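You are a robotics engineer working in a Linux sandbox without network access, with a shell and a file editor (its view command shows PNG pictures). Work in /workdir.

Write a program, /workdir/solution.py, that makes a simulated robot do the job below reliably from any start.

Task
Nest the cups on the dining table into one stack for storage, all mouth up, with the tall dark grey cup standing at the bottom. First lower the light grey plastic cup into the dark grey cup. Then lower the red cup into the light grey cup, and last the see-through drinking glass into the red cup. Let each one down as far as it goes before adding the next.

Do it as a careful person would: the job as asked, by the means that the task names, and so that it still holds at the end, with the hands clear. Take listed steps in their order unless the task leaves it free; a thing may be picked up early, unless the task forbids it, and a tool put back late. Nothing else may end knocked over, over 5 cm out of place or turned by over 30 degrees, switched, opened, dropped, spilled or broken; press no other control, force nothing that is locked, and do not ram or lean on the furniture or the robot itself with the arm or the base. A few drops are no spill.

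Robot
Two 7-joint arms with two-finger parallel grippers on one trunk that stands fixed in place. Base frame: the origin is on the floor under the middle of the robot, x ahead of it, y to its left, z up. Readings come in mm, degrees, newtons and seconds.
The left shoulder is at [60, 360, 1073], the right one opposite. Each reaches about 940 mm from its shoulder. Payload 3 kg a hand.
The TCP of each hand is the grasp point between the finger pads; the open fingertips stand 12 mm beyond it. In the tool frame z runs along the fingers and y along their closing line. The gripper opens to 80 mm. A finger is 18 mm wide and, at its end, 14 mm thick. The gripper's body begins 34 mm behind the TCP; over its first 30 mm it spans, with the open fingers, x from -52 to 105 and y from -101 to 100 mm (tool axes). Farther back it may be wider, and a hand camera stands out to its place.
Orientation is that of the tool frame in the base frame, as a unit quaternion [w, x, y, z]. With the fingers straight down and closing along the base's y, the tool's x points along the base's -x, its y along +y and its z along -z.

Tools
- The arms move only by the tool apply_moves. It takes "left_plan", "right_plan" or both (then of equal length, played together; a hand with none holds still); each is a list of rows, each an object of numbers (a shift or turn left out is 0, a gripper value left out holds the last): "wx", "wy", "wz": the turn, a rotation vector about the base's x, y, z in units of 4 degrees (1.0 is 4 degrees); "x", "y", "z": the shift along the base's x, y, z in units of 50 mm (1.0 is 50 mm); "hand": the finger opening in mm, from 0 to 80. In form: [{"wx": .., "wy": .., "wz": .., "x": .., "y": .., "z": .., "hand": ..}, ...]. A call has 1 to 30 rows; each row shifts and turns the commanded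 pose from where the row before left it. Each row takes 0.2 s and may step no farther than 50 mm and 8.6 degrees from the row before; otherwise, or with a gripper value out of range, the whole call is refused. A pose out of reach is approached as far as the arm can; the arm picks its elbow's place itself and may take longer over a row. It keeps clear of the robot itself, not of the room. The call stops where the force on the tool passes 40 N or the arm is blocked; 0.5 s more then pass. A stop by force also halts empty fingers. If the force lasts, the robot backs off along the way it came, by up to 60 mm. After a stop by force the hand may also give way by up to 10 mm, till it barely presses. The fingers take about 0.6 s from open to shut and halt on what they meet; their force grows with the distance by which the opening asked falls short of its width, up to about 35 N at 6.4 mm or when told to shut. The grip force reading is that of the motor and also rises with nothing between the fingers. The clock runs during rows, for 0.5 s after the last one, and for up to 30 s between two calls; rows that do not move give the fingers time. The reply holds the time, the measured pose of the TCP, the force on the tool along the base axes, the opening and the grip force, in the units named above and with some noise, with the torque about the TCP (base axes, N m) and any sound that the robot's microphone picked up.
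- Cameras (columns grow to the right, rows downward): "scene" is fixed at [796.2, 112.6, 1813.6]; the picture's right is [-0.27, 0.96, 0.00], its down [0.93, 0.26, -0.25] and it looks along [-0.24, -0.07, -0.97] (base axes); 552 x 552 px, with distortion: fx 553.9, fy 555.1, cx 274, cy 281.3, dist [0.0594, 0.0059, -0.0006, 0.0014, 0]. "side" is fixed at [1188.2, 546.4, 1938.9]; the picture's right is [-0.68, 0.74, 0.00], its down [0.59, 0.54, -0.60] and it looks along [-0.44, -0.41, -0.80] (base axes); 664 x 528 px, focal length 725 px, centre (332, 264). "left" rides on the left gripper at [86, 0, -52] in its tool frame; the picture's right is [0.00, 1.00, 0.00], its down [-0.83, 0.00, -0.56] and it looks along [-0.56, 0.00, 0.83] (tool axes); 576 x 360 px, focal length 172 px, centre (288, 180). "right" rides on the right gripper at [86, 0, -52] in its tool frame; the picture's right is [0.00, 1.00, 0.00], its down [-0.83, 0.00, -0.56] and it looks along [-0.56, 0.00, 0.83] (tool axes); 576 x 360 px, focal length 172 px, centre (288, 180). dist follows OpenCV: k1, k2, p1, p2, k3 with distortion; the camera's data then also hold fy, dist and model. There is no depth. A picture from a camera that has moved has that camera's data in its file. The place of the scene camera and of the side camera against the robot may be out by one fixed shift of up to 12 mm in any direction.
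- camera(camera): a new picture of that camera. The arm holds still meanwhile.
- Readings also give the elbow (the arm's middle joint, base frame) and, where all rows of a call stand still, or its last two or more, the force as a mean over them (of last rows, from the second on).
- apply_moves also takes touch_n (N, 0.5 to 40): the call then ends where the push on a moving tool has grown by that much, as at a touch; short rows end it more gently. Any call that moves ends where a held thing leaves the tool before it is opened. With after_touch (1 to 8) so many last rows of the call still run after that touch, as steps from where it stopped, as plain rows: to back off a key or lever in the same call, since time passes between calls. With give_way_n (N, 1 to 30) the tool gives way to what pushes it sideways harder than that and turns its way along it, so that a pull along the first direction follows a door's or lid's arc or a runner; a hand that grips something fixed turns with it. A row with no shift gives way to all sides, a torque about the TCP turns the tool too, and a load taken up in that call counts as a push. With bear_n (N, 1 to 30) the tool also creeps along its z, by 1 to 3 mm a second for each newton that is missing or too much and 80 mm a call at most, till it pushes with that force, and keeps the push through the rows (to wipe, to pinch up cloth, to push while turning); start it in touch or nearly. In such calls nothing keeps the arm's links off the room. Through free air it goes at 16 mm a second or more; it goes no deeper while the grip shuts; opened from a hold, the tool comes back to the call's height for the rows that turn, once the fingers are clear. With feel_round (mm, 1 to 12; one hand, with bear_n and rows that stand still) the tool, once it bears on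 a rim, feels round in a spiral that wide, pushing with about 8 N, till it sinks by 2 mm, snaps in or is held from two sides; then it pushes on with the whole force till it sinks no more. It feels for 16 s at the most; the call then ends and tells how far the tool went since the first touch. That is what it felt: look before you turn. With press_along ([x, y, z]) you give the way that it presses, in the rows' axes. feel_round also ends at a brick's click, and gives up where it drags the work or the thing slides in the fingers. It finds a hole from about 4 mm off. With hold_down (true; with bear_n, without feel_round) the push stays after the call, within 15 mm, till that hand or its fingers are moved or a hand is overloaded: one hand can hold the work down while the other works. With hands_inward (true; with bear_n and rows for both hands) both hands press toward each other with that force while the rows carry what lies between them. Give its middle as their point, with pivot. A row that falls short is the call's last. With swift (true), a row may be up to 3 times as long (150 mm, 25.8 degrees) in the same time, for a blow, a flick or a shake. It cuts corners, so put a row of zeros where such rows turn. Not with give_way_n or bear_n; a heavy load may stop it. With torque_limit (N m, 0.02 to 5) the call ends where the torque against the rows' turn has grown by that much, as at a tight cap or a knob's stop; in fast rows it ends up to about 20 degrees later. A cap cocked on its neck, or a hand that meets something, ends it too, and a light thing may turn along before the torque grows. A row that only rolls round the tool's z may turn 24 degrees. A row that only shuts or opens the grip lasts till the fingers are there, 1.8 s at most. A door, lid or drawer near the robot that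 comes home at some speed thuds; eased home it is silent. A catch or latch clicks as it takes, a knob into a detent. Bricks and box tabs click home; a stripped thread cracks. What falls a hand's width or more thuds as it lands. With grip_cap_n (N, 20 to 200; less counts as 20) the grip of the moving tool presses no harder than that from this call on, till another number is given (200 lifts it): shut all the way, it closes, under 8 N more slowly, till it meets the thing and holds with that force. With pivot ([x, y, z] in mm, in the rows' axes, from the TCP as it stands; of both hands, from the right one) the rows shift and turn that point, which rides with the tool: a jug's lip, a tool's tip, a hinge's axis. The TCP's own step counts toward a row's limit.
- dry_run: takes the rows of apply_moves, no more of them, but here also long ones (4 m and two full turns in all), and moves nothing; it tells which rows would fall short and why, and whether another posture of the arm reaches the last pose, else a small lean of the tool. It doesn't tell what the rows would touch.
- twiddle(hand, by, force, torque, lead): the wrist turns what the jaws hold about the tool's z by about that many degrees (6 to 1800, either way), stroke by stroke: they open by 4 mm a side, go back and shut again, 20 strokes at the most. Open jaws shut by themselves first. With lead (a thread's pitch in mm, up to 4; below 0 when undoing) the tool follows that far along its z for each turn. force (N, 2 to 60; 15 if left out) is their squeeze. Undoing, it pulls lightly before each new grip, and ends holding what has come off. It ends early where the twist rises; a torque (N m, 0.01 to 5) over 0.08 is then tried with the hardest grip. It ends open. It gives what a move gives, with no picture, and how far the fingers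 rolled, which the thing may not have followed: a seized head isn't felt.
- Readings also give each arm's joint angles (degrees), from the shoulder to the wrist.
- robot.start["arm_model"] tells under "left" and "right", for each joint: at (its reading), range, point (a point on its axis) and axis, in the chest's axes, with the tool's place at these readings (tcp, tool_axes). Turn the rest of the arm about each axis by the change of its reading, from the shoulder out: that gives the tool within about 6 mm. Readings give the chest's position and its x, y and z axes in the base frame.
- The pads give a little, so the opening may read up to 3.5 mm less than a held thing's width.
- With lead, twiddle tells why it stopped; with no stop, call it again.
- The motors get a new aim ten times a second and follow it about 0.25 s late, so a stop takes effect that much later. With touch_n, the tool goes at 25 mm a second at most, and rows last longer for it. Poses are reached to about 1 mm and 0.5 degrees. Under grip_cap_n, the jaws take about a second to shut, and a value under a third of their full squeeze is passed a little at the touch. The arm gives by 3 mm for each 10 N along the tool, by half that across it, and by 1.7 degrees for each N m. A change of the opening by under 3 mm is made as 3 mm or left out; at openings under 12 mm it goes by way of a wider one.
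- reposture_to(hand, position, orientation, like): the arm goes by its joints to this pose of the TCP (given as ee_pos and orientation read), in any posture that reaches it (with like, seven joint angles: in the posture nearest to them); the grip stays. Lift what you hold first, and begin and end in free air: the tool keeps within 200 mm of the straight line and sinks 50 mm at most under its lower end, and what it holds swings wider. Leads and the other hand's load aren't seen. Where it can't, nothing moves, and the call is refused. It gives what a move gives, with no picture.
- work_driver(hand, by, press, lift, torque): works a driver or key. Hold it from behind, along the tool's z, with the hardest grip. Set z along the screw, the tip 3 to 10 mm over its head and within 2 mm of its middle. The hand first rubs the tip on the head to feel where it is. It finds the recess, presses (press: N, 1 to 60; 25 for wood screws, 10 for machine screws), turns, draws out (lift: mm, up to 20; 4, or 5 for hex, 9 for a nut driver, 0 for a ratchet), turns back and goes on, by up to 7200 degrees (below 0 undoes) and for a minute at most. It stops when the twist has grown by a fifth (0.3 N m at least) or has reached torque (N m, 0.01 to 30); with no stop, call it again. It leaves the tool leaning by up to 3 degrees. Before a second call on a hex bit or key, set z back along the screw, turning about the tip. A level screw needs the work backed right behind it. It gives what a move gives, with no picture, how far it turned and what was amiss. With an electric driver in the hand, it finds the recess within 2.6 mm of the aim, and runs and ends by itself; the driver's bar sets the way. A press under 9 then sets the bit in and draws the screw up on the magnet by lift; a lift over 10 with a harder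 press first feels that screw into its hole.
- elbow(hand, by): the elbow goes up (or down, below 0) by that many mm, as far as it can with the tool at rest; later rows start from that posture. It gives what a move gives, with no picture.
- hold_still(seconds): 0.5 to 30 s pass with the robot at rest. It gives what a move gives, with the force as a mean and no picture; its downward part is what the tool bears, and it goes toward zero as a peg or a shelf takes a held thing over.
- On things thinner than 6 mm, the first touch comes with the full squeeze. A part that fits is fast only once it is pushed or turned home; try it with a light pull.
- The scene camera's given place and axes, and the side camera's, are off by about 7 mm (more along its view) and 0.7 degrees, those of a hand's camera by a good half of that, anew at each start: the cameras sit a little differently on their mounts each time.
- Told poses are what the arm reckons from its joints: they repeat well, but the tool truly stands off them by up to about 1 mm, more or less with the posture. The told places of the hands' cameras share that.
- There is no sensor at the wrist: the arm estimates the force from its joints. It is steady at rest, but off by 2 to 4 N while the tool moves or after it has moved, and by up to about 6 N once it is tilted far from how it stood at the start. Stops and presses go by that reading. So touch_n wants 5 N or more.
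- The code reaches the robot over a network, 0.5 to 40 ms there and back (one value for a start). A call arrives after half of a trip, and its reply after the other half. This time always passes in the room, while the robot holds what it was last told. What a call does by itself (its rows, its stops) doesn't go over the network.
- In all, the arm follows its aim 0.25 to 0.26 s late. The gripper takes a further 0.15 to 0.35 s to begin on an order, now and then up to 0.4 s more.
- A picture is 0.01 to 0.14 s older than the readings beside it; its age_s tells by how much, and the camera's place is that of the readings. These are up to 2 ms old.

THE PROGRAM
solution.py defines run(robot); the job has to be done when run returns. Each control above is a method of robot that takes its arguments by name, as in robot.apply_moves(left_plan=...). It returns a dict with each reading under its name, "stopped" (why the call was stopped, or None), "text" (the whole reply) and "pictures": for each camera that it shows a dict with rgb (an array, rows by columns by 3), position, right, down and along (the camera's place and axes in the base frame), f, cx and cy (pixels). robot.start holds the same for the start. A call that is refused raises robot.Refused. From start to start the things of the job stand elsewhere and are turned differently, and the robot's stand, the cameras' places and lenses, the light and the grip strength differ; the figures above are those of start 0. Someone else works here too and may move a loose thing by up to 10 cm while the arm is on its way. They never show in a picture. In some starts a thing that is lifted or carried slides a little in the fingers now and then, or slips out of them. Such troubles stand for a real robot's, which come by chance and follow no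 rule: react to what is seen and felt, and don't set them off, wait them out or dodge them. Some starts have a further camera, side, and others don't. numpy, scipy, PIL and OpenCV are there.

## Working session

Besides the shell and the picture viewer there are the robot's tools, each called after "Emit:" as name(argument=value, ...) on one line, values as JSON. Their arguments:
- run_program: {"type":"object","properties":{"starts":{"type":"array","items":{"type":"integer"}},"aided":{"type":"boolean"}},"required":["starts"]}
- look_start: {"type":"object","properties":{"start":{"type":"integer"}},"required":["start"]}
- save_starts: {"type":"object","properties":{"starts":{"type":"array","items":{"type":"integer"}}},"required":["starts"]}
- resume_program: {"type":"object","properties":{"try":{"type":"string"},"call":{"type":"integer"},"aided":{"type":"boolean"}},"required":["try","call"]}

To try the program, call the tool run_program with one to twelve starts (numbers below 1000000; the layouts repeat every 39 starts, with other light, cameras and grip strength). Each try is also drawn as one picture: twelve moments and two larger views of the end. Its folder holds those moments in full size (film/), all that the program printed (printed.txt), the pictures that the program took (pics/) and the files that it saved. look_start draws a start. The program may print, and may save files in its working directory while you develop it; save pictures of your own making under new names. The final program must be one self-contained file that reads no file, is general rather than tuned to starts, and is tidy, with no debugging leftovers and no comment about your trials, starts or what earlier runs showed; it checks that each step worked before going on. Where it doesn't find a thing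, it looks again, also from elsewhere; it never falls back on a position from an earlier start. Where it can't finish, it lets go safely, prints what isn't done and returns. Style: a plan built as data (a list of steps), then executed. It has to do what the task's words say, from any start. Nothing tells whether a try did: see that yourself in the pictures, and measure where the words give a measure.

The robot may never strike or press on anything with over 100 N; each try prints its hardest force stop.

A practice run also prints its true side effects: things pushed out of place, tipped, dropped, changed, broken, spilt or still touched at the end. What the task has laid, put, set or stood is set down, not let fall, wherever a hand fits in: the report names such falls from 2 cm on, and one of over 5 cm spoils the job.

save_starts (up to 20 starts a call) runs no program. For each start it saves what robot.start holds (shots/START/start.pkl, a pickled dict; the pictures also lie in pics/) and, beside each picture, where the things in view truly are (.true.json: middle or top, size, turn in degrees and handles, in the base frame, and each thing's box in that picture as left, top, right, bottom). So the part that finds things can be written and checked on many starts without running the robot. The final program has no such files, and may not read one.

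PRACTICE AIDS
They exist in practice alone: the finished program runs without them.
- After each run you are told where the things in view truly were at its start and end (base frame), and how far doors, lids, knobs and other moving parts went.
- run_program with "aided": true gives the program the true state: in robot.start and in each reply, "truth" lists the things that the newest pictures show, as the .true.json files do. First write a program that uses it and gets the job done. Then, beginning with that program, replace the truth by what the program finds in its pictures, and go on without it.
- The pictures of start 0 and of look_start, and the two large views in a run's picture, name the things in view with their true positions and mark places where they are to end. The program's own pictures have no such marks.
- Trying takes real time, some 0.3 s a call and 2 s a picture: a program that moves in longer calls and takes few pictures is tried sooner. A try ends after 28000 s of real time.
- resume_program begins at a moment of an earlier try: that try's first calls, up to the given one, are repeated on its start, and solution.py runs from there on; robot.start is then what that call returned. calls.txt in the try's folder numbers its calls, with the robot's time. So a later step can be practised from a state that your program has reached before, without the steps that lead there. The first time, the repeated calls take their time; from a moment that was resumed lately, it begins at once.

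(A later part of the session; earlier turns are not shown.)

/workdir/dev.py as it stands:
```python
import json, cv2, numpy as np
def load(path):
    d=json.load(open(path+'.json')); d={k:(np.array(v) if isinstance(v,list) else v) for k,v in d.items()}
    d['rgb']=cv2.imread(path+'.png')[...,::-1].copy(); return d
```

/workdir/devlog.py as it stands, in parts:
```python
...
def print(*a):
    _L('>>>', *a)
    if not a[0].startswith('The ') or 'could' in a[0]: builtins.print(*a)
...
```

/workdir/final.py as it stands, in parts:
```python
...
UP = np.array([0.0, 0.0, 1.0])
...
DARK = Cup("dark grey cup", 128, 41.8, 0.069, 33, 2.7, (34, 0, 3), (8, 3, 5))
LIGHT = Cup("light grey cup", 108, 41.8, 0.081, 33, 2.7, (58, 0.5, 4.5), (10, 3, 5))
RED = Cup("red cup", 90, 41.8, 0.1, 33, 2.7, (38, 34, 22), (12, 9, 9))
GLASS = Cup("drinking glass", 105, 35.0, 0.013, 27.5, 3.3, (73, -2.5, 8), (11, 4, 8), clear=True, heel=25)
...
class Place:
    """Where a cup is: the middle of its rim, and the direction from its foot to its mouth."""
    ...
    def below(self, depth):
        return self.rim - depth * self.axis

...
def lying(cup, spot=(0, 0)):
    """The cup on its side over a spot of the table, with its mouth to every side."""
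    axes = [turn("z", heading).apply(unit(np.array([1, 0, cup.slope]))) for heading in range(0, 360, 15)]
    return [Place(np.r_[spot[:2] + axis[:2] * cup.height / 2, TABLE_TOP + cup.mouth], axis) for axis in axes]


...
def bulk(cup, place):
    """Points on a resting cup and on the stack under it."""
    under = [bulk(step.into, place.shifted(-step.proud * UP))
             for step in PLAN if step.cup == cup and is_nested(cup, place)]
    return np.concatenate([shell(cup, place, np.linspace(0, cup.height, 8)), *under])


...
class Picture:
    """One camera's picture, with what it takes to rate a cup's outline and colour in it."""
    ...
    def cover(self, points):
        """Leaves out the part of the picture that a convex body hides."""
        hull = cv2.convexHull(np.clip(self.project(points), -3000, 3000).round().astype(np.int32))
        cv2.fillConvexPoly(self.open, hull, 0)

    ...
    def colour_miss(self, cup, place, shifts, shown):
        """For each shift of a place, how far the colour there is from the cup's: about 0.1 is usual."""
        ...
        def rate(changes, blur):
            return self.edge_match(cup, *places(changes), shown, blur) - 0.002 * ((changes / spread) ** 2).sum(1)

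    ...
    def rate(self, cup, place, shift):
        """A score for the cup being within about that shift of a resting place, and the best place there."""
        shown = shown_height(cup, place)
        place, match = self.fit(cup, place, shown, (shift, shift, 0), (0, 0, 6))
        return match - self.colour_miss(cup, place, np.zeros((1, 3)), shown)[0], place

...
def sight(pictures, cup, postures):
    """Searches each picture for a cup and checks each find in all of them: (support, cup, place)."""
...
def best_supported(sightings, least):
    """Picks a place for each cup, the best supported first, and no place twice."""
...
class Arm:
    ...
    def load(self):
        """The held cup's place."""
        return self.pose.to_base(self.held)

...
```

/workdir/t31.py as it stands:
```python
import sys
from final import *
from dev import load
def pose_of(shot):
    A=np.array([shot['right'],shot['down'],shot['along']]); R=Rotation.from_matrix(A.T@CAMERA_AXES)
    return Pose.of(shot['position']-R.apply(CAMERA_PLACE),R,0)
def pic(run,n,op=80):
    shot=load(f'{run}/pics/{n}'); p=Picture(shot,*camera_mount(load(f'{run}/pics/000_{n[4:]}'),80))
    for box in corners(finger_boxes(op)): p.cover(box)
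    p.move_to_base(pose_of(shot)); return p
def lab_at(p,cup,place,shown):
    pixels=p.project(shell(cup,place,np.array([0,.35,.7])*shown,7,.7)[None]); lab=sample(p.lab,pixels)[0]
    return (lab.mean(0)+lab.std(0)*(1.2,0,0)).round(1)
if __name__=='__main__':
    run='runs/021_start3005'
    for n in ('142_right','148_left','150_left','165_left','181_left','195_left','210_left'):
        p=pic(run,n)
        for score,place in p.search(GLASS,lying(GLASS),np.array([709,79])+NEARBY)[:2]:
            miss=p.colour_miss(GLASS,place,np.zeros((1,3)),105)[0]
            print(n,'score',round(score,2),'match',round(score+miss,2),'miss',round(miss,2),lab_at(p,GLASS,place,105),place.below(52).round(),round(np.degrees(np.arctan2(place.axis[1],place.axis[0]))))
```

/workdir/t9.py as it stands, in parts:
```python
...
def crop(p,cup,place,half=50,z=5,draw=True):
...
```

Emit:
run_program(starts=[3005,4001,4002,4003,4004,4005,4006,4007,4008,4009,4010,4011])

```text
start 3005: the program ran to its end; ended at 201 s after 121 calls; force stops 0; side effects: none; picture: runs/023_start3005/film.png
truly, at the start (base frame, mm): plastic cup middle [709.0, 79.0, 814.0], turned 53.0 degrees; tall plastic cup middle [592.0, 126.0, 824.0], turned 135.0 degrees; plastic cup middle [803.0, 216.0, 805.0], turned 123.0 degrees; drinking glass middle [899.0, -113.0, 813.0], turned 102.0 degrees; lid middle [770.0, 405.0, 816.0], turned 135.0 degrees; bottle cap middle [485.0, 183.0, 767.0], turned 135.0 degrees
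truly, at the end (base frame, mm): plastic cup middle [592.0, 128.0, 884.0], turned 20.0 degrees; tall plastic cup middle [592.0, 128.0, 824.0], turned 133.0 degrees; plastic cup middle [592.0, 128.0, 936.0], turned 87.0 degrees; drinking glass middle [592.0, 127.0, 978.0], turned 78.0 degrees
truly, parts that move: keyboard delete key slides from 0 (shut) to 2 (open) mm: -0 at the start, -0 to -0 on the way, -0 at the end; keyboard zero key slides from 0 (shut) to 2 (open) mm: -0 at the start, -0 to -0 on the way, -0 at the end; keyboard nine key slides from 0 (shut) to 2 (open) mm: -0 at the start, -0 to -0 on the way, -0 at the end; keyboard enter key slides from 0 (shut) to 2 (open) mm: -0 at the start, -0 to -0 on the way, -0 at the end; keyboard p key slides from 0 (shut) to 2 (open) mm: -0 at the start, -0 to -0 on the way, -0 at the end; keyboard eight key slides from 0 (shut) to 2 (open) mm: -0 at the start, -0 to -0 on the way, -0 at the end; keyboard seven key slides from 0 (shut) to 2 (open) mm: -0 at the start, -0 to -0 on the way, -0 at the end; keyboard six key slides from 0 (shut) to 2 (open) mm: -0 at the start, -0 to -0 on the way, -0 at the end
The light grey cup is in the dark grey cup.
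The red cup is in the light grey cup.
Setback: the drinking glass is no longer between the fingers.
The drinking glass is in the red cup.

start 4001: the program ran to its end; ended at 148 s after 100 calls; force stops 0; side effects: none; picture: runs/023_start4001/film.png
truly, at the start (base frame, mm): plastic cup middle [596.0, 103.0, 814.0], turned -147.0 degrees; tall plastic cup middle [486.0, 161.0, 824.0], turned 135.0 degrees; plastic cup middle [689.0, 252.0, 805.0], turned -87.0 degrees; drinking glass middle [741.0, 21.0, 813.0], turned -163.0 degrees; bottle cap middle [379.0, 219.0, 767.0], turned 135.0 degrees; lid middle [664.0, 440.0, 816.0], turned 135.0 degrees; modelling clay tub middle [664.0, 440.0, 789.0], turned 135.0 degrees; charging cable middle [579.0, 470.0, 740.0]
truly, at the end (base frame, mm): plastic cup middle [487.0, 164.0, 885.0], turned -156.0 degrees; tall plastic cup middle [486.0, 164.0, 824.0], turned 135.0 degrees; plastic cup middle [487.0, 164.0, 936.0], turned -124.0 degrees; drinking glass middle [487.0, 165.0, 978.0], turned -165.0 degrees; lid middle [664.0, 440.0, 816.0], turned 135.0 degrees
truly, parts that move: keyboard delete key slides from 0 (shut) to 2 (open) mm: -0 at the start, -0 to -0 on the way, -0 at the end; keyboard zero key slides from 0 (shut) to 2 (open) mm: -0 at the start, -0 to -0 on the way, -0 at the end; keyboard nine key slides from 0 (shut) to 2 (open) mm: -0 at the start, -0 to -0 on the way, -0 at the end; keyboard p key slides from 0 (shut) to 2 (open) mm: -0 at the start, -0 to -0 on the way, -0 at the end; keyboard enter key slides from 0 (shut) to 2 (open) mm: -0 at the start, -0 to -0 on the way, -0 at the end; keyboard eight key slides from 0 (shut) to 2 (open) mm: -0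 at the start, -0 to -0 on the way, -0 at the end; keyboard shift key slides from 0 (shut) to 2 (open) mm: -0 at the start, -0 to -0 on the way, -0 at the end; keyboard right key slides from 0 (shut) to 2 (open) mm: -0 at the start, -0 to -0 on the way, -0 at the end
The light grey cup is in the dark grey cup.
The red cup is in the light grey cup.
The drinking glass is in the red cup.

start 4002: the program ran to its end; ended at 366 s after 195 calls; force stops 0; side effects: none; picture: runs/023_start4002/film.png
truly, at the start (base frame, mm): plastic cup middle [649.0, 123.0, 814.0], turned 57.0 degrees; tall plastic cup middle [486.0, 161.0, 824.0], turned 135.0 degrees; plastic cup middle [697.0, 330.0, 805.0], turned 17.0 degrees; drinking glass middle [919.0, -175.0, 813.0], turned 55.0 degrees; lid middle [664.0, 440.0, 816.0], turned 135.0 degrees; modelling clay tub middle [664.0, 440.0, 789.0], turned 135.0 degrees; charging cable middle [579.0, 470.0, 740.0]
truly, at the end (base frame, mm): plastic cup middle [485.0, 162.0, 885.0], turned 21.0 degrees; tall plastic cup middle [485.0, 162.0, 824.0], turned 130.0 degrees; plastic cup middle [486.0, 162.0, 936.0], turned 16.0 degrees; drinking glass middle [485.0, 161.0, 978.0], turned -23.0 degrees; lid middle [664.0, 440.0, 816.0], turned 135.0 degrees
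truly, parts that move: keyboard delete key slides from 0 (shut) to 2 (open) mm: -0 at the start, -0 to -0 on the way, -0 at the end; keyboard zero key slides from 0 (shut) to 2 (open) mm: -0 at the start, -0 to -0 on the way, -0 at the end; keyboard nine key slides from 0 (shut) to 2 (open) mm: -0 at the start, -0 to -0 on the way, -0 at the end; keyboard enter key slides from 0 (shut) to 2 (open) mm: -0 at the start, -0 to -0 on the way, -0 at the end; keyboard p key slides from 0 (shut) to 2 (open) mm: -0 at the start, -0 to -0 on the way, -0 at the end; keyboard eight key slides from 0 (shut) to 2 (open) mm: -0 at the start, -0 to -0 on the way, -0 at the end; keyboard two key slides from 0 (shut) to 2 (open) mm: -0 at the start, -0 to -0 on the way, -0 at the end; keyboard three key slides from 0 (shut) to 2 (open) mm: -0 at the start, -0 to -0 on the way, -0 at the end
The light grey cup is in the dark grey cup.
The red cup is in the light grey cup.
Setback: the drinking glass is no longer between the fingers.
Setback: the drinking glass is no longer between the fingers.
Setback: the drinking glass is no longer between the fingers.
The drinking glass is in the red cup.

start 4003: the program ran to its end; ended at 152 s after 103 calls; force stops 0; side effects: none; picture: runs/023_start4003/film.png
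truly, at the start (base frame, mm): plastic cup middle [626.0, 65.0, 814.0], turned 58.0 degrees; tall plastic cup middle [521.0, 126.0, 824.0], turned 135.0 degrees; plastic cup middle [699.0, 228.0, 805.0], turned -41.0 degrees; drinking glass middle [813.0, -137.0, 813.0], turned 127.0 degrees; lid middle [699.0, 405.0, 816.0], turned 135.0 degrees; modelling clay tub middle [699.0, 405.0, 789.0], turned 135.0 degrees; charging cable middle [614.0, 434.0, 740.0]; bottle cap middle [415.0, 183.0, 767.0], turned 135.0 degrees
truly, at the end (base frame, mm): plastic cup middle [522.0, 130.0, 885.0], turned 28.0 degrees; tall plastic cup middle [522.0, 130.0, 824.0], turned 138.0 degrees; plastic cup middle [522.0, 130.0, 936.0], turned -76.0 degrees; drinking glass middle [522.0, 129.0, 978.0], turned 109.0 degrees
truly, parts that move: keyboard delete key slides from 0 (shut) to 2 (open) mm: -0 at the start, -0 to -0 on the way, -0 at the end; keyboard zero key slides from 0 (shut) to 2 (open) mm: -0 at the start, -0 to -0 on the way, -0 at the end; keyboard nine key slides from 0 (shut) to 2 (open) mm: -0 at the start, -0 to -0 on the way, -0 at the end; keyboard p key slides from 0 (shut) to 2 (open) mm: -0 at the start, -0 to -0 on the way, -0 at the end; keyboard enter key slides from 0 (shut) to 2 (open) mm: -0 at the start, -0 to -0 on the way, -0 at the end; keyboard eight key slides from 0 (shut) to 2 (open) mm: -0 at the start, -0 to -0 on the way, -0 at the end; keyboard shift key slides from 0 (shut) to 2 (open) mm: -0 at the start, -0 to -0 on the way, -0 at the end; keyboard seven key slides from 0 (shut) to 2 (open) mm: -0 at the start, -0 to -0 on the way, -0 at the end
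The light grey cup is in the dark grey cup.
The red cup is in the light grey cup.
The drinking glass is in the red cup.

start 4004: the program ran to its end; ended at 185 s after 118 calls; force stops 0; side effects: none; picture: runs/023_start4004/film.png
truly, at the start (base frame, mm): plastic cup middle [447.0, -351.0, 814.0], turned -89.0 degrees; tall plastic cup middle [408.0, -229.0, 824.0], turned 90.0 degrees; plastic cup middle [657.0, -295.0, 805.0], turned 45.0 degrees; drinking glass middle [480.0, -574.0, 813.0], turned -70.0 degrees; lid middle [731.0, -158.0, 816.0], turned 90.0 degrees; bottle cap middle [373.0, -114.0, 767.0], turned 90.0 degrees; modelling clay tub middle [731.0, -158.0, 789.0], turned 90.0 degrees; charging cable middle [691.0, -77.0, 740.0]
truly, at the end (base frame, mm): plastic cup middle [409.0, -229.0, 885.0], turned -120.0 degrees; tall plastic cup middle [409.0, -229.0, 824.0], turned 90.0 degrees; plastic cup middle [409.0, -229.0, 937.0], turned 64.0 degrees; drinking glass middle [409.0, -229.0, 978.0], turned -22.0 degrees
truly, parts that move: keyboard delete key slides from 0 (shut) to 2 (open) mm: -0 at the start, -0 to -0 on the way, -0 at the end; keyboard zero key slides from 0 (shut) to 2 (open) mm: -0 at the start, -0 to -0 on the way, -0 at the end; keyboard nine key slides from 0 (shut) to 2 (open) mm: -0 at the start, -0 to -0 on the way, -0 at the end; keyboard p key slides from 0 (shut) to 2 (open) mm: -0 at the start, -0 to -0 on the way, -0 at the end; keyboard enter key slides from 0 (shut) to 2 (open) mm: -0 at the start, -0 to -0 on the way, -0 at the end; keyboard eight key slides from 0 (shut) to 2 (open) mm: -0 at the start, -0 to -0 on the way, -0 at the end; keyboard shift key slides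 from 0 (shut) to 2 (open) mm: -0 at the start, -0 to -0 on the way, -0 at the end; keyboard right key slides from 0 (shut) to 2 (open) mm: -0 at the start, -0 to -0 on the way, -0 at the end
The light grey cup is in the dark grey cup.
The red cup is in the light grey cup.
Setback: the drinking glass is no longer between the fingers.
The drinking glass is in the red cup.

start 4005: the program ran to its end; ended at 152 s after 103 calls; force stops 0; side effects: none; picture: runs/023_start4005/film.png
truly, at the start (base frame, mm): plastic cup middle [642.0, 65.0, 814.0], turned 46.0 degrees; tall plastic cup middle [515.0, 118.0, 824.0], turned 49.0 degrees; plastic cup middle [759.0, 252.0, 805.0], turned 144.0 degrees; drinking glass middle [808.0, -99.0, 813.0], turned 108.0 degrees; bottle cap middle [415.0, 183.0, 767.0], turned 135.0 degrees
truly, at the end (base frame, mm): plastic cup middle [516.0, 121.0, 885.0], turned 52.0 degrees; tall plastic cup middle [516.0, 121.0, 824.0], turned 49.0 degrees; plastic cup middle [516.0, 122.0, 935.0], turned 124.0 degrees; drinking glass middle [517.0, 122.0, 978.0], turned 76.0 degrees
truly, parts that move: keyboard delete key slides from 0 (shut) to 2 (open) mm: -0 at the start, -0 to -0 on the way, -0 at the end; keyboard zero key slides from 0 (shut) to 2 (open) mm: -0 at the start, -0 to -0 on the way, -0 at the end; keyboard nine key slides from 0 (shut) to 2 (open) mm: -0 at the start, -0 to -0 on the way, -0 at the end; keyboard p key slides from 0 (shut) to 2 (open) mm: -0 at the start, -0 to -0 on the way, -0 at the end; keyboard enter key slides from 0 (shut) to 2 (open) mm: -0 at the start, -0 to -0 on the way, -0 at the end; keyboard eight key slides from 0 (shut) to 2 (open) mm: -0 at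 the start, -0 to -0 on the way, -0 at the end; keyboard shift key slides from 0 (shut) to 2 (open) mm: -0 at the start, -0 to -0 on the way, -0 at the end; keyboard right key slides from 0 (shut) to 2 (open) mm: -0 at the start, -0 to -0 on the way, -0 at the end
The light grey cup is in the dark grey cup.
The red cup is in the light grey cup.
The drinking glass is in the red cup.

start 4006: the program ran to its end; ended at 161 s after 103 calls; force stops 0; side effects: none; picture: runs/023_start4006/film.png
truly, at the start (base frame, mm): plastic cup middle [693.0, -85.0, 814.0], turned -58.0 degrees; tall plastic cup middle [581.0, -19.0, 824.0], turned 121.0 degrees; plastic cup middle [785.0, 129.0, 805.0], turned 105.0 degrees; drinking glass middle [803.0, -189.0, 813.0], turned -93.0 degrees; lid middle [770.0, 264.0, 816.0], turned 135.0 degrees; modelling clay tub middle [770.0, 264.0, 789.0], turned 135.0 degrees; charging cable middle [685.0, 293.0, 740.0]; bottle cap middle [485.0, 42.0, 767.0], turned 135.0 degrees
truly, at the end (base frame, mm): plastic cup middle [582.0, -17.0, 886.0], turned -141.0 degrees; tall plastic cup middle [582.0, -17.0, 824.0], turned 116.0 degrees; plastic cup middle [582.0, -17.0, 936.0], turned 107.0 degrees; drinking glass middle [582.0, -17.0, 978.0], turned -79.0 degrees
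truly, parts that move: keyboard zero key slides from 0 (shut) to 2 (open) mm: -0 at the start, -0 to -0 on the way, -0 at the end; keyboard nine key slides from 0 (shut) to 2 (open) mm: -0 at the start, -0 to -0 on the way, -0 at the end; keyboard eight key slides from 0 (shut) to 2 (open) mm: -0 at the start, -0 to -0 on the way, -0 at the end; keyboard delete key slides from 0 (shut) to 2 (open) mm: -0 at the start, -0 to -0 on the way, -0 at the end; keyboard seven key slides from 0 (shut) to 2 (open) mm: -0 at the start, -0 to -0 on the way, -0 at the end; keyboard p key slides from 0 (shut) to 2 (open) mm: -0 at the start, -0 to -0 on the way, -0 at the end; keyboard six key slides from 0 (shut) to 2 (open) mm: -0 at the start, -0 to -0 on the way, -0 at the end; keyboard o key slides from 0 (shut) to 2 (open) mm: -0 at the start, -0 to -0 on the way, -0 at the end
The light grey cup is in the dark grey cup.
The red cup is in the light grey cup.
The drinking glass is in the red cup.

start 4007: the program ran to its end; ended at 263 s after 82 calls; force stops 0; side effects: none; picture: runs/023_start4007/film.png
truly, at the start (base frame, mm): plastic cup middle [701.0, 130.0, 814.0], turned -140.0 degrees; tall plastic cup middle [521.0, 197.0, 824.0], turned 135.0 degrees; plastic cup middle [689.0, 329.0, 805.0], turned -39.0 degrees; drinking glass middle [824.0, -39.0, 813.0], turned -16.0 degrees; bottle cap middle [415.0, 254.0, 767.0], turned 135.0 degrees
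truly, at the end (base frame, mm): plastic cup middle [714.0, 151.0, 797.0], turned 150.0 degrees; tall plastic cup middle [521.0, 197.0, 824.0], turned 135.0 degrees; plastic cup middle [681.0, 353.0, 805.0], turned -40.0 degrees; drinking glass middle [824.0, -39.0, 813.0], turned -16.0 degrees
truly, parts that move: keyboard delete key slides from 0 (shut) to 2 (open) mm: -0 at the start, -0 to -0 on the way, -0 at the end; keyboard zero key slides from 0 (shut) to 2 (open) mm: -0 at the start, -0 to -0 on the way, -0 at the end; keyboard nine key slides from 0 (shut) to 2 (open) mm: -0 at the start, -0 to -0 on the way, -0 at the end; keyboard p key slides from 0 (shut) to 2 (open) mm: -0 at the start, -0 to -0 on the way, -0 at the end; keyboard enter key slides from 0 (shut) to 2 (open) mm: -0 at the start, -0 to -0 on the way, -0 at the end; keyboard eight key slides from 0 (shut) to 2 (open) mm: -0 at the start, -0 to -0 on the way, -0 at the end; keyboard o key slides from 0 (shut) to 2 (open) mm: -0 at the start, -0 to -0 on the way, -0 at the end; keyboard shift key slides from 0 (shut) to 2 (open) mm: -0 at the start, -0 to -0 on the way, -0 at the end
Setback: the light grey cup is no longer between the fingers.
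Setback: stopped in row 5 (left hand): the held thing left the tool; the commanded pose is now the measured one.
Setback: the light grey cup is no longer between the fingers.
Setback: the light grey cup is no longer between the fingers.
Setback: the light grey cup does not show where it was.
Setback: the light grey cup does not show where it was.
Not done: the light grey cup is not in the dark grey cup.
Not done: the red cup is not in the light grey cup.
Not done: the drinking glass is not in the red cup.

start 4008: the program ran to its end; ended at 165 s after 114 calls; force stops 0; side effects: none; picture: runs/023_start4008/film.png
truly, at the start (base frame, mm): plastic cup middle [651.0, 49.0, 814.0], turned 134.0 degrees; tall plastic cup middle [520.0, 153.0, 824.0], turned -57.0 degrees; plastic cup middle [674.0, 243.0, 805.0], turned -124.0 degrees; drinking glass middle [728.0, -103.0, 813.0], turned 143.0 degrees; lid middle [629.0, 405.0, 816.0], turned 135.0 degrees; modelling clay tub middle [629.0, 405.0, 789.0], turned 135.0 degrees
truly, at the end (base frame, mm): plastic cup middle [520.0, 153.0, 885.0], turned 115.0 degrees; tall plastic cup middle [520.0, 153.0, 824.0], turned -67.0 degrees; plastic cup middle [521.0, 153.0, 936.0], turned -141.0 degrees; drinking glass middle [521.0, 153.0, 978.0], turned 143.0 degrees; lid middle [629.0, 405.0, 816.0], turned 135.0 degrees
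truly, parts that move: keyboard delete key slides from 0 (shut) to 2 (open) mm: -0 at the start, -0 to -0 on the way, -0 at the end; keyboard enter key slides from 0 (shut) to 2 (open) mm: -0 at the start, -0 to -0 on the way, -0 at the end; keyboard shift key slides from 0 (shut) to 2 (open) mm: -0 at the start, -0 to -0 on the way, -0 at the end; keyboard zero key slides from 0 (shut) to 2 (open) mm: -0 at the start, -0 to -0 on the way, -0 at the end; keyboard nine key slides from 0 (shut) to 2 (open) mm: -0 at the start, -0 to -0 on the way, -0 at the end; keyboard p key slides from 0 (shut) to 2 (open) mm: -0 at the start, -0 to -0 on the way, -0 at the end; keyboard eight key slides from 0 (shut) to 2 (open) mm: -0 at the start, -0 to -0 on the way, -0 at the end; keyboard o key slides from 0 (shut) to 2 (open) mm: -0 at the start, -0 to -0 on the way, -0 at the end
The light grey cup is in the dark grey cup.
The red cup is in the light grey cup.
The drinking glass is in the red cup.

start 4009: the program ran to its end; ended at 170 s after 111 calls; force stops 0; side effects: none; picture: runs/023_start4009/film.png
truly, at the start (base frame, mm): plastic cup middle [743.0, 71.0, 814.0], turned -7.0 degrees; tall plastic cup middle [592.0, 126.0, 824.0], turned 135.0 degrees; plastic cup middle [776.0, 223.0, 805.0], turned 163.0 degrees; drinking glass middle [847.0, -3.0, 813.0], turned -161.0 degrees; lid middle [770.0, 405.0, 816.0], turned 135.0 degrees; modelling clay tub middle [770.0, 405.0, 789.0], turned 135.0 degrees; bottle cap middle [485.0, 183.0, 767.0], turned 135.0 degrees; charging cable middle [685.0, 434.0, 740.0]
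truly, at the end (base frame, mm): plastic cup middle [592.0, 128.0, 885.0], turned -6.0 degrees; tall plastic cup middle [592.0, 128.0, 824.0], turned 137.0 degrees; plastic cup middle [592.0, 129.0, 936.0], turned 141.0 degrees; drinking glass middle [593.0, 129.0, 978.0], turned 174.0 degrees
truly, parts that move: keyboard delete key slides from 0 (shut) to 2 (open) mm: -0 at the start, -0 to -0 on the way, -0 at the end; keyboard zero key slides from 0 (shut) to 2 (open) mm: -0 at the start, -0 to -0 on the way, -0 at the end; keyboard nine key slides from 0 (shut) to 2 (open) mm: -0 at the start, -0 to -0 on the way, -0 at the end; keyboard eight key slides from 0 (shut) to 2 (open) mm: -0 at the start, -0 to -0 on the way, -0 at the end; keyboard p key slides from 0 (shut) to 2 (open) mm: -0 at the start, -0 to -0 on the way, -0 at the end; keyboard o key slides from 0 (shut) to 2 (open) mm: -0 at the start, -0 to -0 on the way, -0 at the end; keyboard seven key slides from 0 (shut) to 2 (open) mm: -0 at the start, -0 to -0 on the way, -0 at the end; keyboard enter key slides from 0 (shut) to 2 (open) mm: -0 at the start, -0 to -0 on the way, -0 at the end
The light grey cup is in the dark grey cup.
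The red cup is in the light grey cup.
The drinking glass is in the red cup.

start 4010: the program ran to its end; ended at 184 s after 115 calls; force stops 0; side effects: none; picture: runs/023_start4010/film.png
truly, at the start (base frame, mm): plastic cup middle [634.0, 105.0, 814.0], turned -66.0 degrees; tall plastic cup middle [477.0, 158.0, 824.0], turned -23.0 degrees; plastic cup middle [689.0, 315.0, 805.0], turned -166.0 degrees; drinking glass middle [783.0, -28.0, 813.0], turned 112.0 degrees; lid middle [664.0, 440.0, 816.0], turned 135.0 degrees; modelling clay tub middle [664.0, 440.0, 789.0], turned 135.0 degrees; charging cable middle [579.0, 470.0, 740.0]; bottle cap middle [379.0, 219.0, 767.0], turned 135.0 degrees
truly, at the end (base frame, mm): plastic cup middle [478.0, 162.0, 884.0], turned -53.0 degrees; tall plastic cup middle [478.0, 162.0, 824.0], turned -22.0 degrees; plastic cup middle [479.0, 162.0, 934.0], turned -161.0 degrees; drinking glass middle [479.0, 162.0, 976.0], turned 102.0 degrees; lid middle [664.0, 440.0, 816.0], turned 135.0 degrees
truly, parts that move: keyboard delete key slides from 0 (shut) to 2 (open) mm: -0 at the start, -0 to -0 on the way, -0 at the end; keyboard enter key slides from 0 (shut) to 2 (open) mm: -0 at the start, -0 to -0 on the way, -0 at the end; keyboard zero key slides from 0 (shut) to 2 (open) mm: -0 at the start, -0 to -0 on the way, -0 at the end; keyboard nine key slides from 0 (shut) to 2 (open) mm: -0 at the start, -0 to -0 on the way, -0 at the end; keyboard p key slides from 0 (shut) to 2 (open) mm: -0 at the start, -0 to -0 on the way, -0 at the end; keyboard eight key slides from 0 (shut) to 2 (open) mm: -0 at the start, -0 to -0 on the way, -0 at the end; keyboard o key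 slides from 0 (shut) to 2 (open) mm: -0 at the start, -0 to -0 on the way, -0 at the end; keyboard shift key slides from 0 (shut) to 2 (open) mm: -0 at the start, -0 to -0 on the way, -0 at the end
The light grey cup is in the dark grey cup.
The red cup is in the light grey cup.
The drinking glass is in the red cup.

start 4011: the program ran to its end; ended at 153 s after 98 calls; force stops 0; side effects: none; picture: runs/023_start4011/film.png
truly, at the start (base frame, mm): plastic cup middle [646.0, 94.0, 814.0], turned 152.0 degrees; tall plastic cup middle [521.0, 197.0, 824.0], turned 135.0 degrees; plastic cup middle [745.0, 332.0, 805.0], turned 18.0 degrees; drinking glass middle [763.0, -30.0, 813.0], turned -115.0 degrees; lid middle [699.0, 476.0, 816.0], turned 135.0 degrees
truly, at the end (base frame, mm): plastic cup middle [520.0, 198.0, 885.0], turned 131.0 degrees; tall plastic cup middle [519.0, 197.0, 824.0], turned 131.0 degrees; plastic cup middle [520.0, 198.0, 935.0], turned 18.0 degrees; drinking glass middle [521.0, 198.0, 976.0], turned -113.0 degrees
truly, parts that move: keyboard delete key slides from 0 (shut) to 2 (open) mm: -0 at the start, -0 to -0 on the way, -0 at the end; keyboard zero key slides from 0 (shut) to 2 (open) mm: -0 at the start, -0 to -0 on the way, -0 at the end; keyboard nine key slides from 0 (shut) to 2 (open) mm: -0 at the start, -0 to -0 on the way, -0 at the end; keyboard eight key slides from 0 (shut) to 2 (open) mm: -0 at the start, -0 to -0 on the way, -0 at the end; keyboard p key slides from 0 (shut) to 2 (open) mm: -0 at the start, -0 to -0 on the way, -0 at the end; keyboard o key slides from 0 (shut) to 2 (open) mm: -0 at the start, -0 to -0 on the way, -0 at the end; keyboard enter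 key slides from 0 (shut) to 2 (open) mm: -0 at the start, -0 to -0 on the way, -0 at the end; keyboard shift key slides from 0 (shut) to 2 (open) mm: -0 at the start, -0 to -0 on the way, -0 at the end
The light grey cup is in the dark grey cup.
The red cup is in the light grey cup.
The drinking glass is in the red cup.
```

View /workdir/runs/023_start4007/film.png

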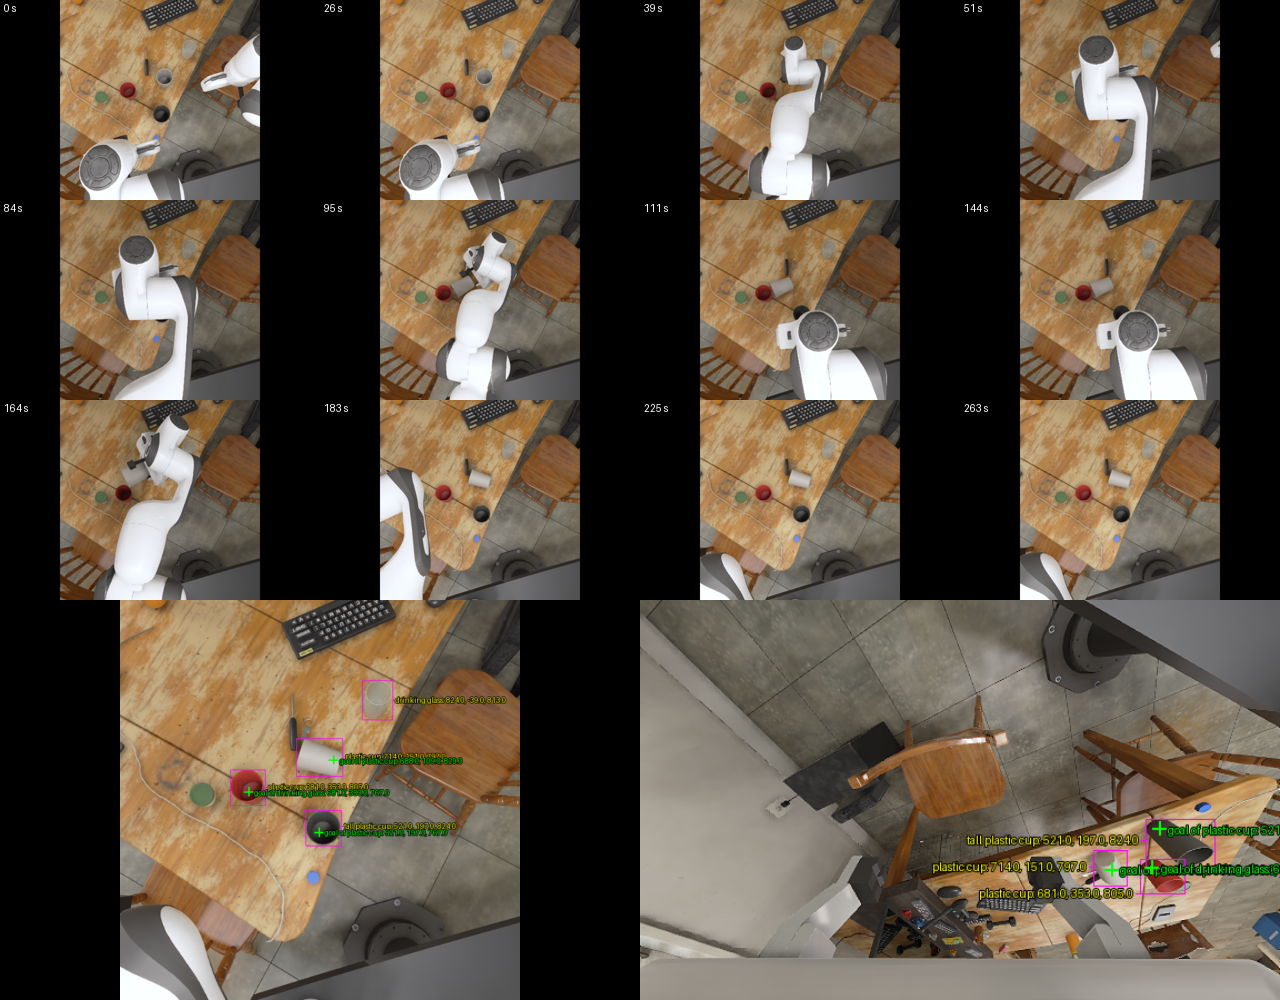

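```bash
cd /workdir && cat runs/023_start4007/calls.txt | awk '{printf "%s:%.1f:%s ", $1,$2,substr($4,1,1)}'; echo; python3 - <<'EOF'
import glob,json
for f in sorted(glob.glob('runs/023_start4007/pics/*.json')):
    n=f.split('/')[-1][:-5]
    if int(n[:3])>4 and n[4]!='s':
        j=json.load(open(f)); print(n,[round(v) for v in j['position']],[round(v,2) for v in j['along']],end='; ')
EOF
```

```text
1:0.1:c 2:0.3:c 3:0.4:c 4:0.4:c 5:26.1:a 6:26.1:d 7:27.3:a 8:31.1:a 9:31.1:c 10:33.3:a 11:33.3:c 12:34.8:a 13:34.8:c 14:37.5:a 15:38.6:a 16:40.6:a 17:44.8:a 18:47.7:a 19:50.6:a 20:50.6:c 21:50.7:c 22:50.8:c 23:50.9:c 24:83.6:a 25:83.6:d 26:85.0:a 27:89.3:a 28:89.4:c 29:92.8:a 30:92.8:c 31:94.8:a 32:94.9:c 33:98.7:a 34:100.3:a 35:101.6:a 36:105.7:a 37:108.5:a 38:111.2:a 39:111.3:c 40:111.3:c 41:111.4:c 42:111.5:c 43:144.2:a 44:144.3:d 45:145.8:a 46:150.0:a 47:150.0:c 48:153.6:a 49:153.6:c 50:155.6:a 51:155.7:c 52:159.5:a 53:161.0:a 54:163.9:a 55:163.9:c 56:166.2:d 57:171.3:a 58:171.3:c 59:172.2:a 60:177.6:a 61:179.9:a 62:182.4:a 63:182.5:c 64:182.6:c 65:182.6:c 66:182.7:c 67:215.2:a 68:215.3:d 69:216.4:a 70:219.4:a 71:219.4:c 72:223.1:a 73:223.9:a 74:224.6:a 75:224.7:c 76:224.7:c 77:224.8:c 78:224.9:c 79:254.9:d 80:258.7:a 81:258.7:c 82:262.8:a 
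010_left [702, 226, 1019] [0.18, -0.54, -0.83]; 013_left [702, 226, 972] [0.19, -0.53, -0.83]; 015_left [703, 227, 942] [0.18, -0.54, -0.82]; 025_left [513, 230, 1200] [0.57, -0.0, -0.82]; 026_right [514, -230, 1203] [0.56, 0.0, -0.83]; 035_left [712, 222, 1055] [-0.0, -0.09, -1.0]; 037_left [718, 219, 961] [-0.01, -0.08, -1.0]; 040_left [713, 233, 935] [-0.0, -0.08, -1.0]; 049_left [334, 215, 1222] [0.55, -0.09, -0.83]; 050_right [335, -215, 1223] [0.56, 0.1, -0.83]; 059_left [704, 224, 1056] [0.01, -0.08, -1.0]; 062_left [708, 221, 961] [0.01, -0.07, -1.0]; 064_left [706, 238, 935] [0.01, -0.08, -1.0]; 069_left [700, 265, 1102] [0.02, -0.11, -0.99]; 072_left [699, 130, 954] [0.01, -0.04, -1.0]; 078_left [584, 536, 1182] [0.43, -0.36, -0.83]; 079_right [585, -535, 1183] [0.43, 0.37, -0.82]; 087_left [520, 354, 988] [0.21, -0.79, -0.58]; 091_left [338, 559, 1231] [0.53, -0.19, -0.83]; 092_right [339, -560, 1233] [0.53, 0.19, -0.83]; 098_left [474, 268, 1062] [-0.02, -0.11, -0.99]; 
```

```bash
cd /workdir && python3 -c "
from PIL import Image, ImageDraw
names=['040_left','069_left','072_left','078_left','087_left','098_left']
W,H=400,250
sheet=Image.new('RGB',(3*W,2*H))
for i,n in enumerate(names):
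    im=Image.open(f'runs/023_start4007/pics/{n}.png').convert('RGB').crop((58,40,518,328)).resize((W,H),Image.LANCZOS)
    ImageDraw.Draw(im).text((4,4),n,fill=(255,255,0))
    sheet.paste(im,((i%3)*W,(i//3)*H))
sheet.save('sheet4007.png')
"; cat > t35.py <<'EOF'
from t31 import *
import glob
run='runs/023_start4007'
k=int(sys.argv[1]); names=[f.split('/')[-1][:-4] for i in range(k,k+4) for f in glob.glob(f'{run}/pics/{i:03d}_*.png')]
P=[pic(run,n) if n[4]!='s' else Picture(load(f'{run}/pics/{n}')) for n in names]
def show(S):
    seen=[]
    for s,c,p in sorted(S,key=lambda x:-x[0]):
        if all(c!=d or np.linalg.norm(p.rim-q.rim)>30 for d,q in seen): seen.append((c,p)); print('  ',c.name,round(s,2),p.rim.round(),round(p.tilt))
S=[]
for cup,h in ((DARK,888),(LIGHT,868),(LIGHT,940),(RED,850),(GLASS,865)): S+=sight(P,cup,[Place(h*UP,UP)])
show(S); plain=best_supported(S,0.7); print([c.name for c in plain])
for p,c in product(P,plain): p.cover(bulk(c,plain[c]))
for c in (LIGHT,DARK):
    if c not in plain: show(sight(P,c,lying(c)))
for n,p in zip(names,P):
    best=max((p.rate(LIGHT,pl,8) for pl in lying(LIGHT,np.array([714.,151]))),key=itemgetter(0)); pl=best[1]
    print(n,round(best[0],2),'miss',p.colour_miss(LIGHT,pl,np.zeros((1,3)),108).round(2),lab_at(p,LIGHT,pl,108),pl.below(54).round())
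EOF
export OMP_NUM_THREADS=1 OPENBLAS_NUM_THREADS=1; python3 t35.py 78 > /tmp/m1.txt & python3 t35.py 91 > /tmp/m2.txt; wait; cat /tmp/m1.txt /tmp/m2.txt
```

```text
   red cup 1.95 [683. 350. 850.] 0
   dark grey cup 1.69 [519. 197. 888.] 0
   light grey cup 0.76 [516. 172. 868.] 0
   light grey cup 0.5 [515. 250. 868.] 0
   drinking glass 0.42 [809. -47. 865.] 0
   light grey cup 0.25 [1067. -368.  940.] 0
   light grey cup 0.19 [1031. -310.  940.] 0
['red cup', 'dark grey cup']
   light grey cup 0.35 [1099. -188.  802.] 85
   light grey cup 0.31 [ 719. -265.  802.] 85
   light grey cup 0.25 [608. 727. 802.] 85
   light grey cup 0.2 [1078.  -80.  802.] 85
   light grey cup 0.17 [1053.   21.  802.] 85
   light grey cup 0.15 [1068.  -30.  802.] 85
   light grey cup 0.12 [806. -52. 802.] 85
   light grey cup 0.12 [497. 720. 802.] 85
078_left 0.58 miss [0.17] [81.   4.2  6.3] [715. 149. 797.]
079_right 0.47 miss [0.28] [90.1  3.3  8. ] [712. 151. 797.]
080_scene 0.74 miss [0.12] [80.2 -0.1  3.7] [700. 142. 797.]
081_side 0.62 miss [0.24] [86.4  2.8  9.3] [703. 147. 797.]
   dark grey cup 1.86 [519. 202. 888.] 0
   red cup 1.84 [678. 356. 850.] 0
   light grey cup 0.8 [534. 170. 868.] 0
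   drinking glass 0.44 [809. -47. 865.] 0
   light grey cup 0.28 [529. 245. 868.] 0
['dark grey cup', 'red cup', 'light grey cup']
091_left 0.41 miss [0.24] [84.6  5.7 11.2] [725. 130. 797.]
092_right 0.42 miss [0.24] [87.   3.1  7.4] [711. 151. 797.]
093_scene 0.72 miss [0.15] [82.  -0.3  3.5] [700. 142. 797.]
094_side 0.62 miss [0.24] [86.4  2.8  9.3] [703. 147. 797.]
```

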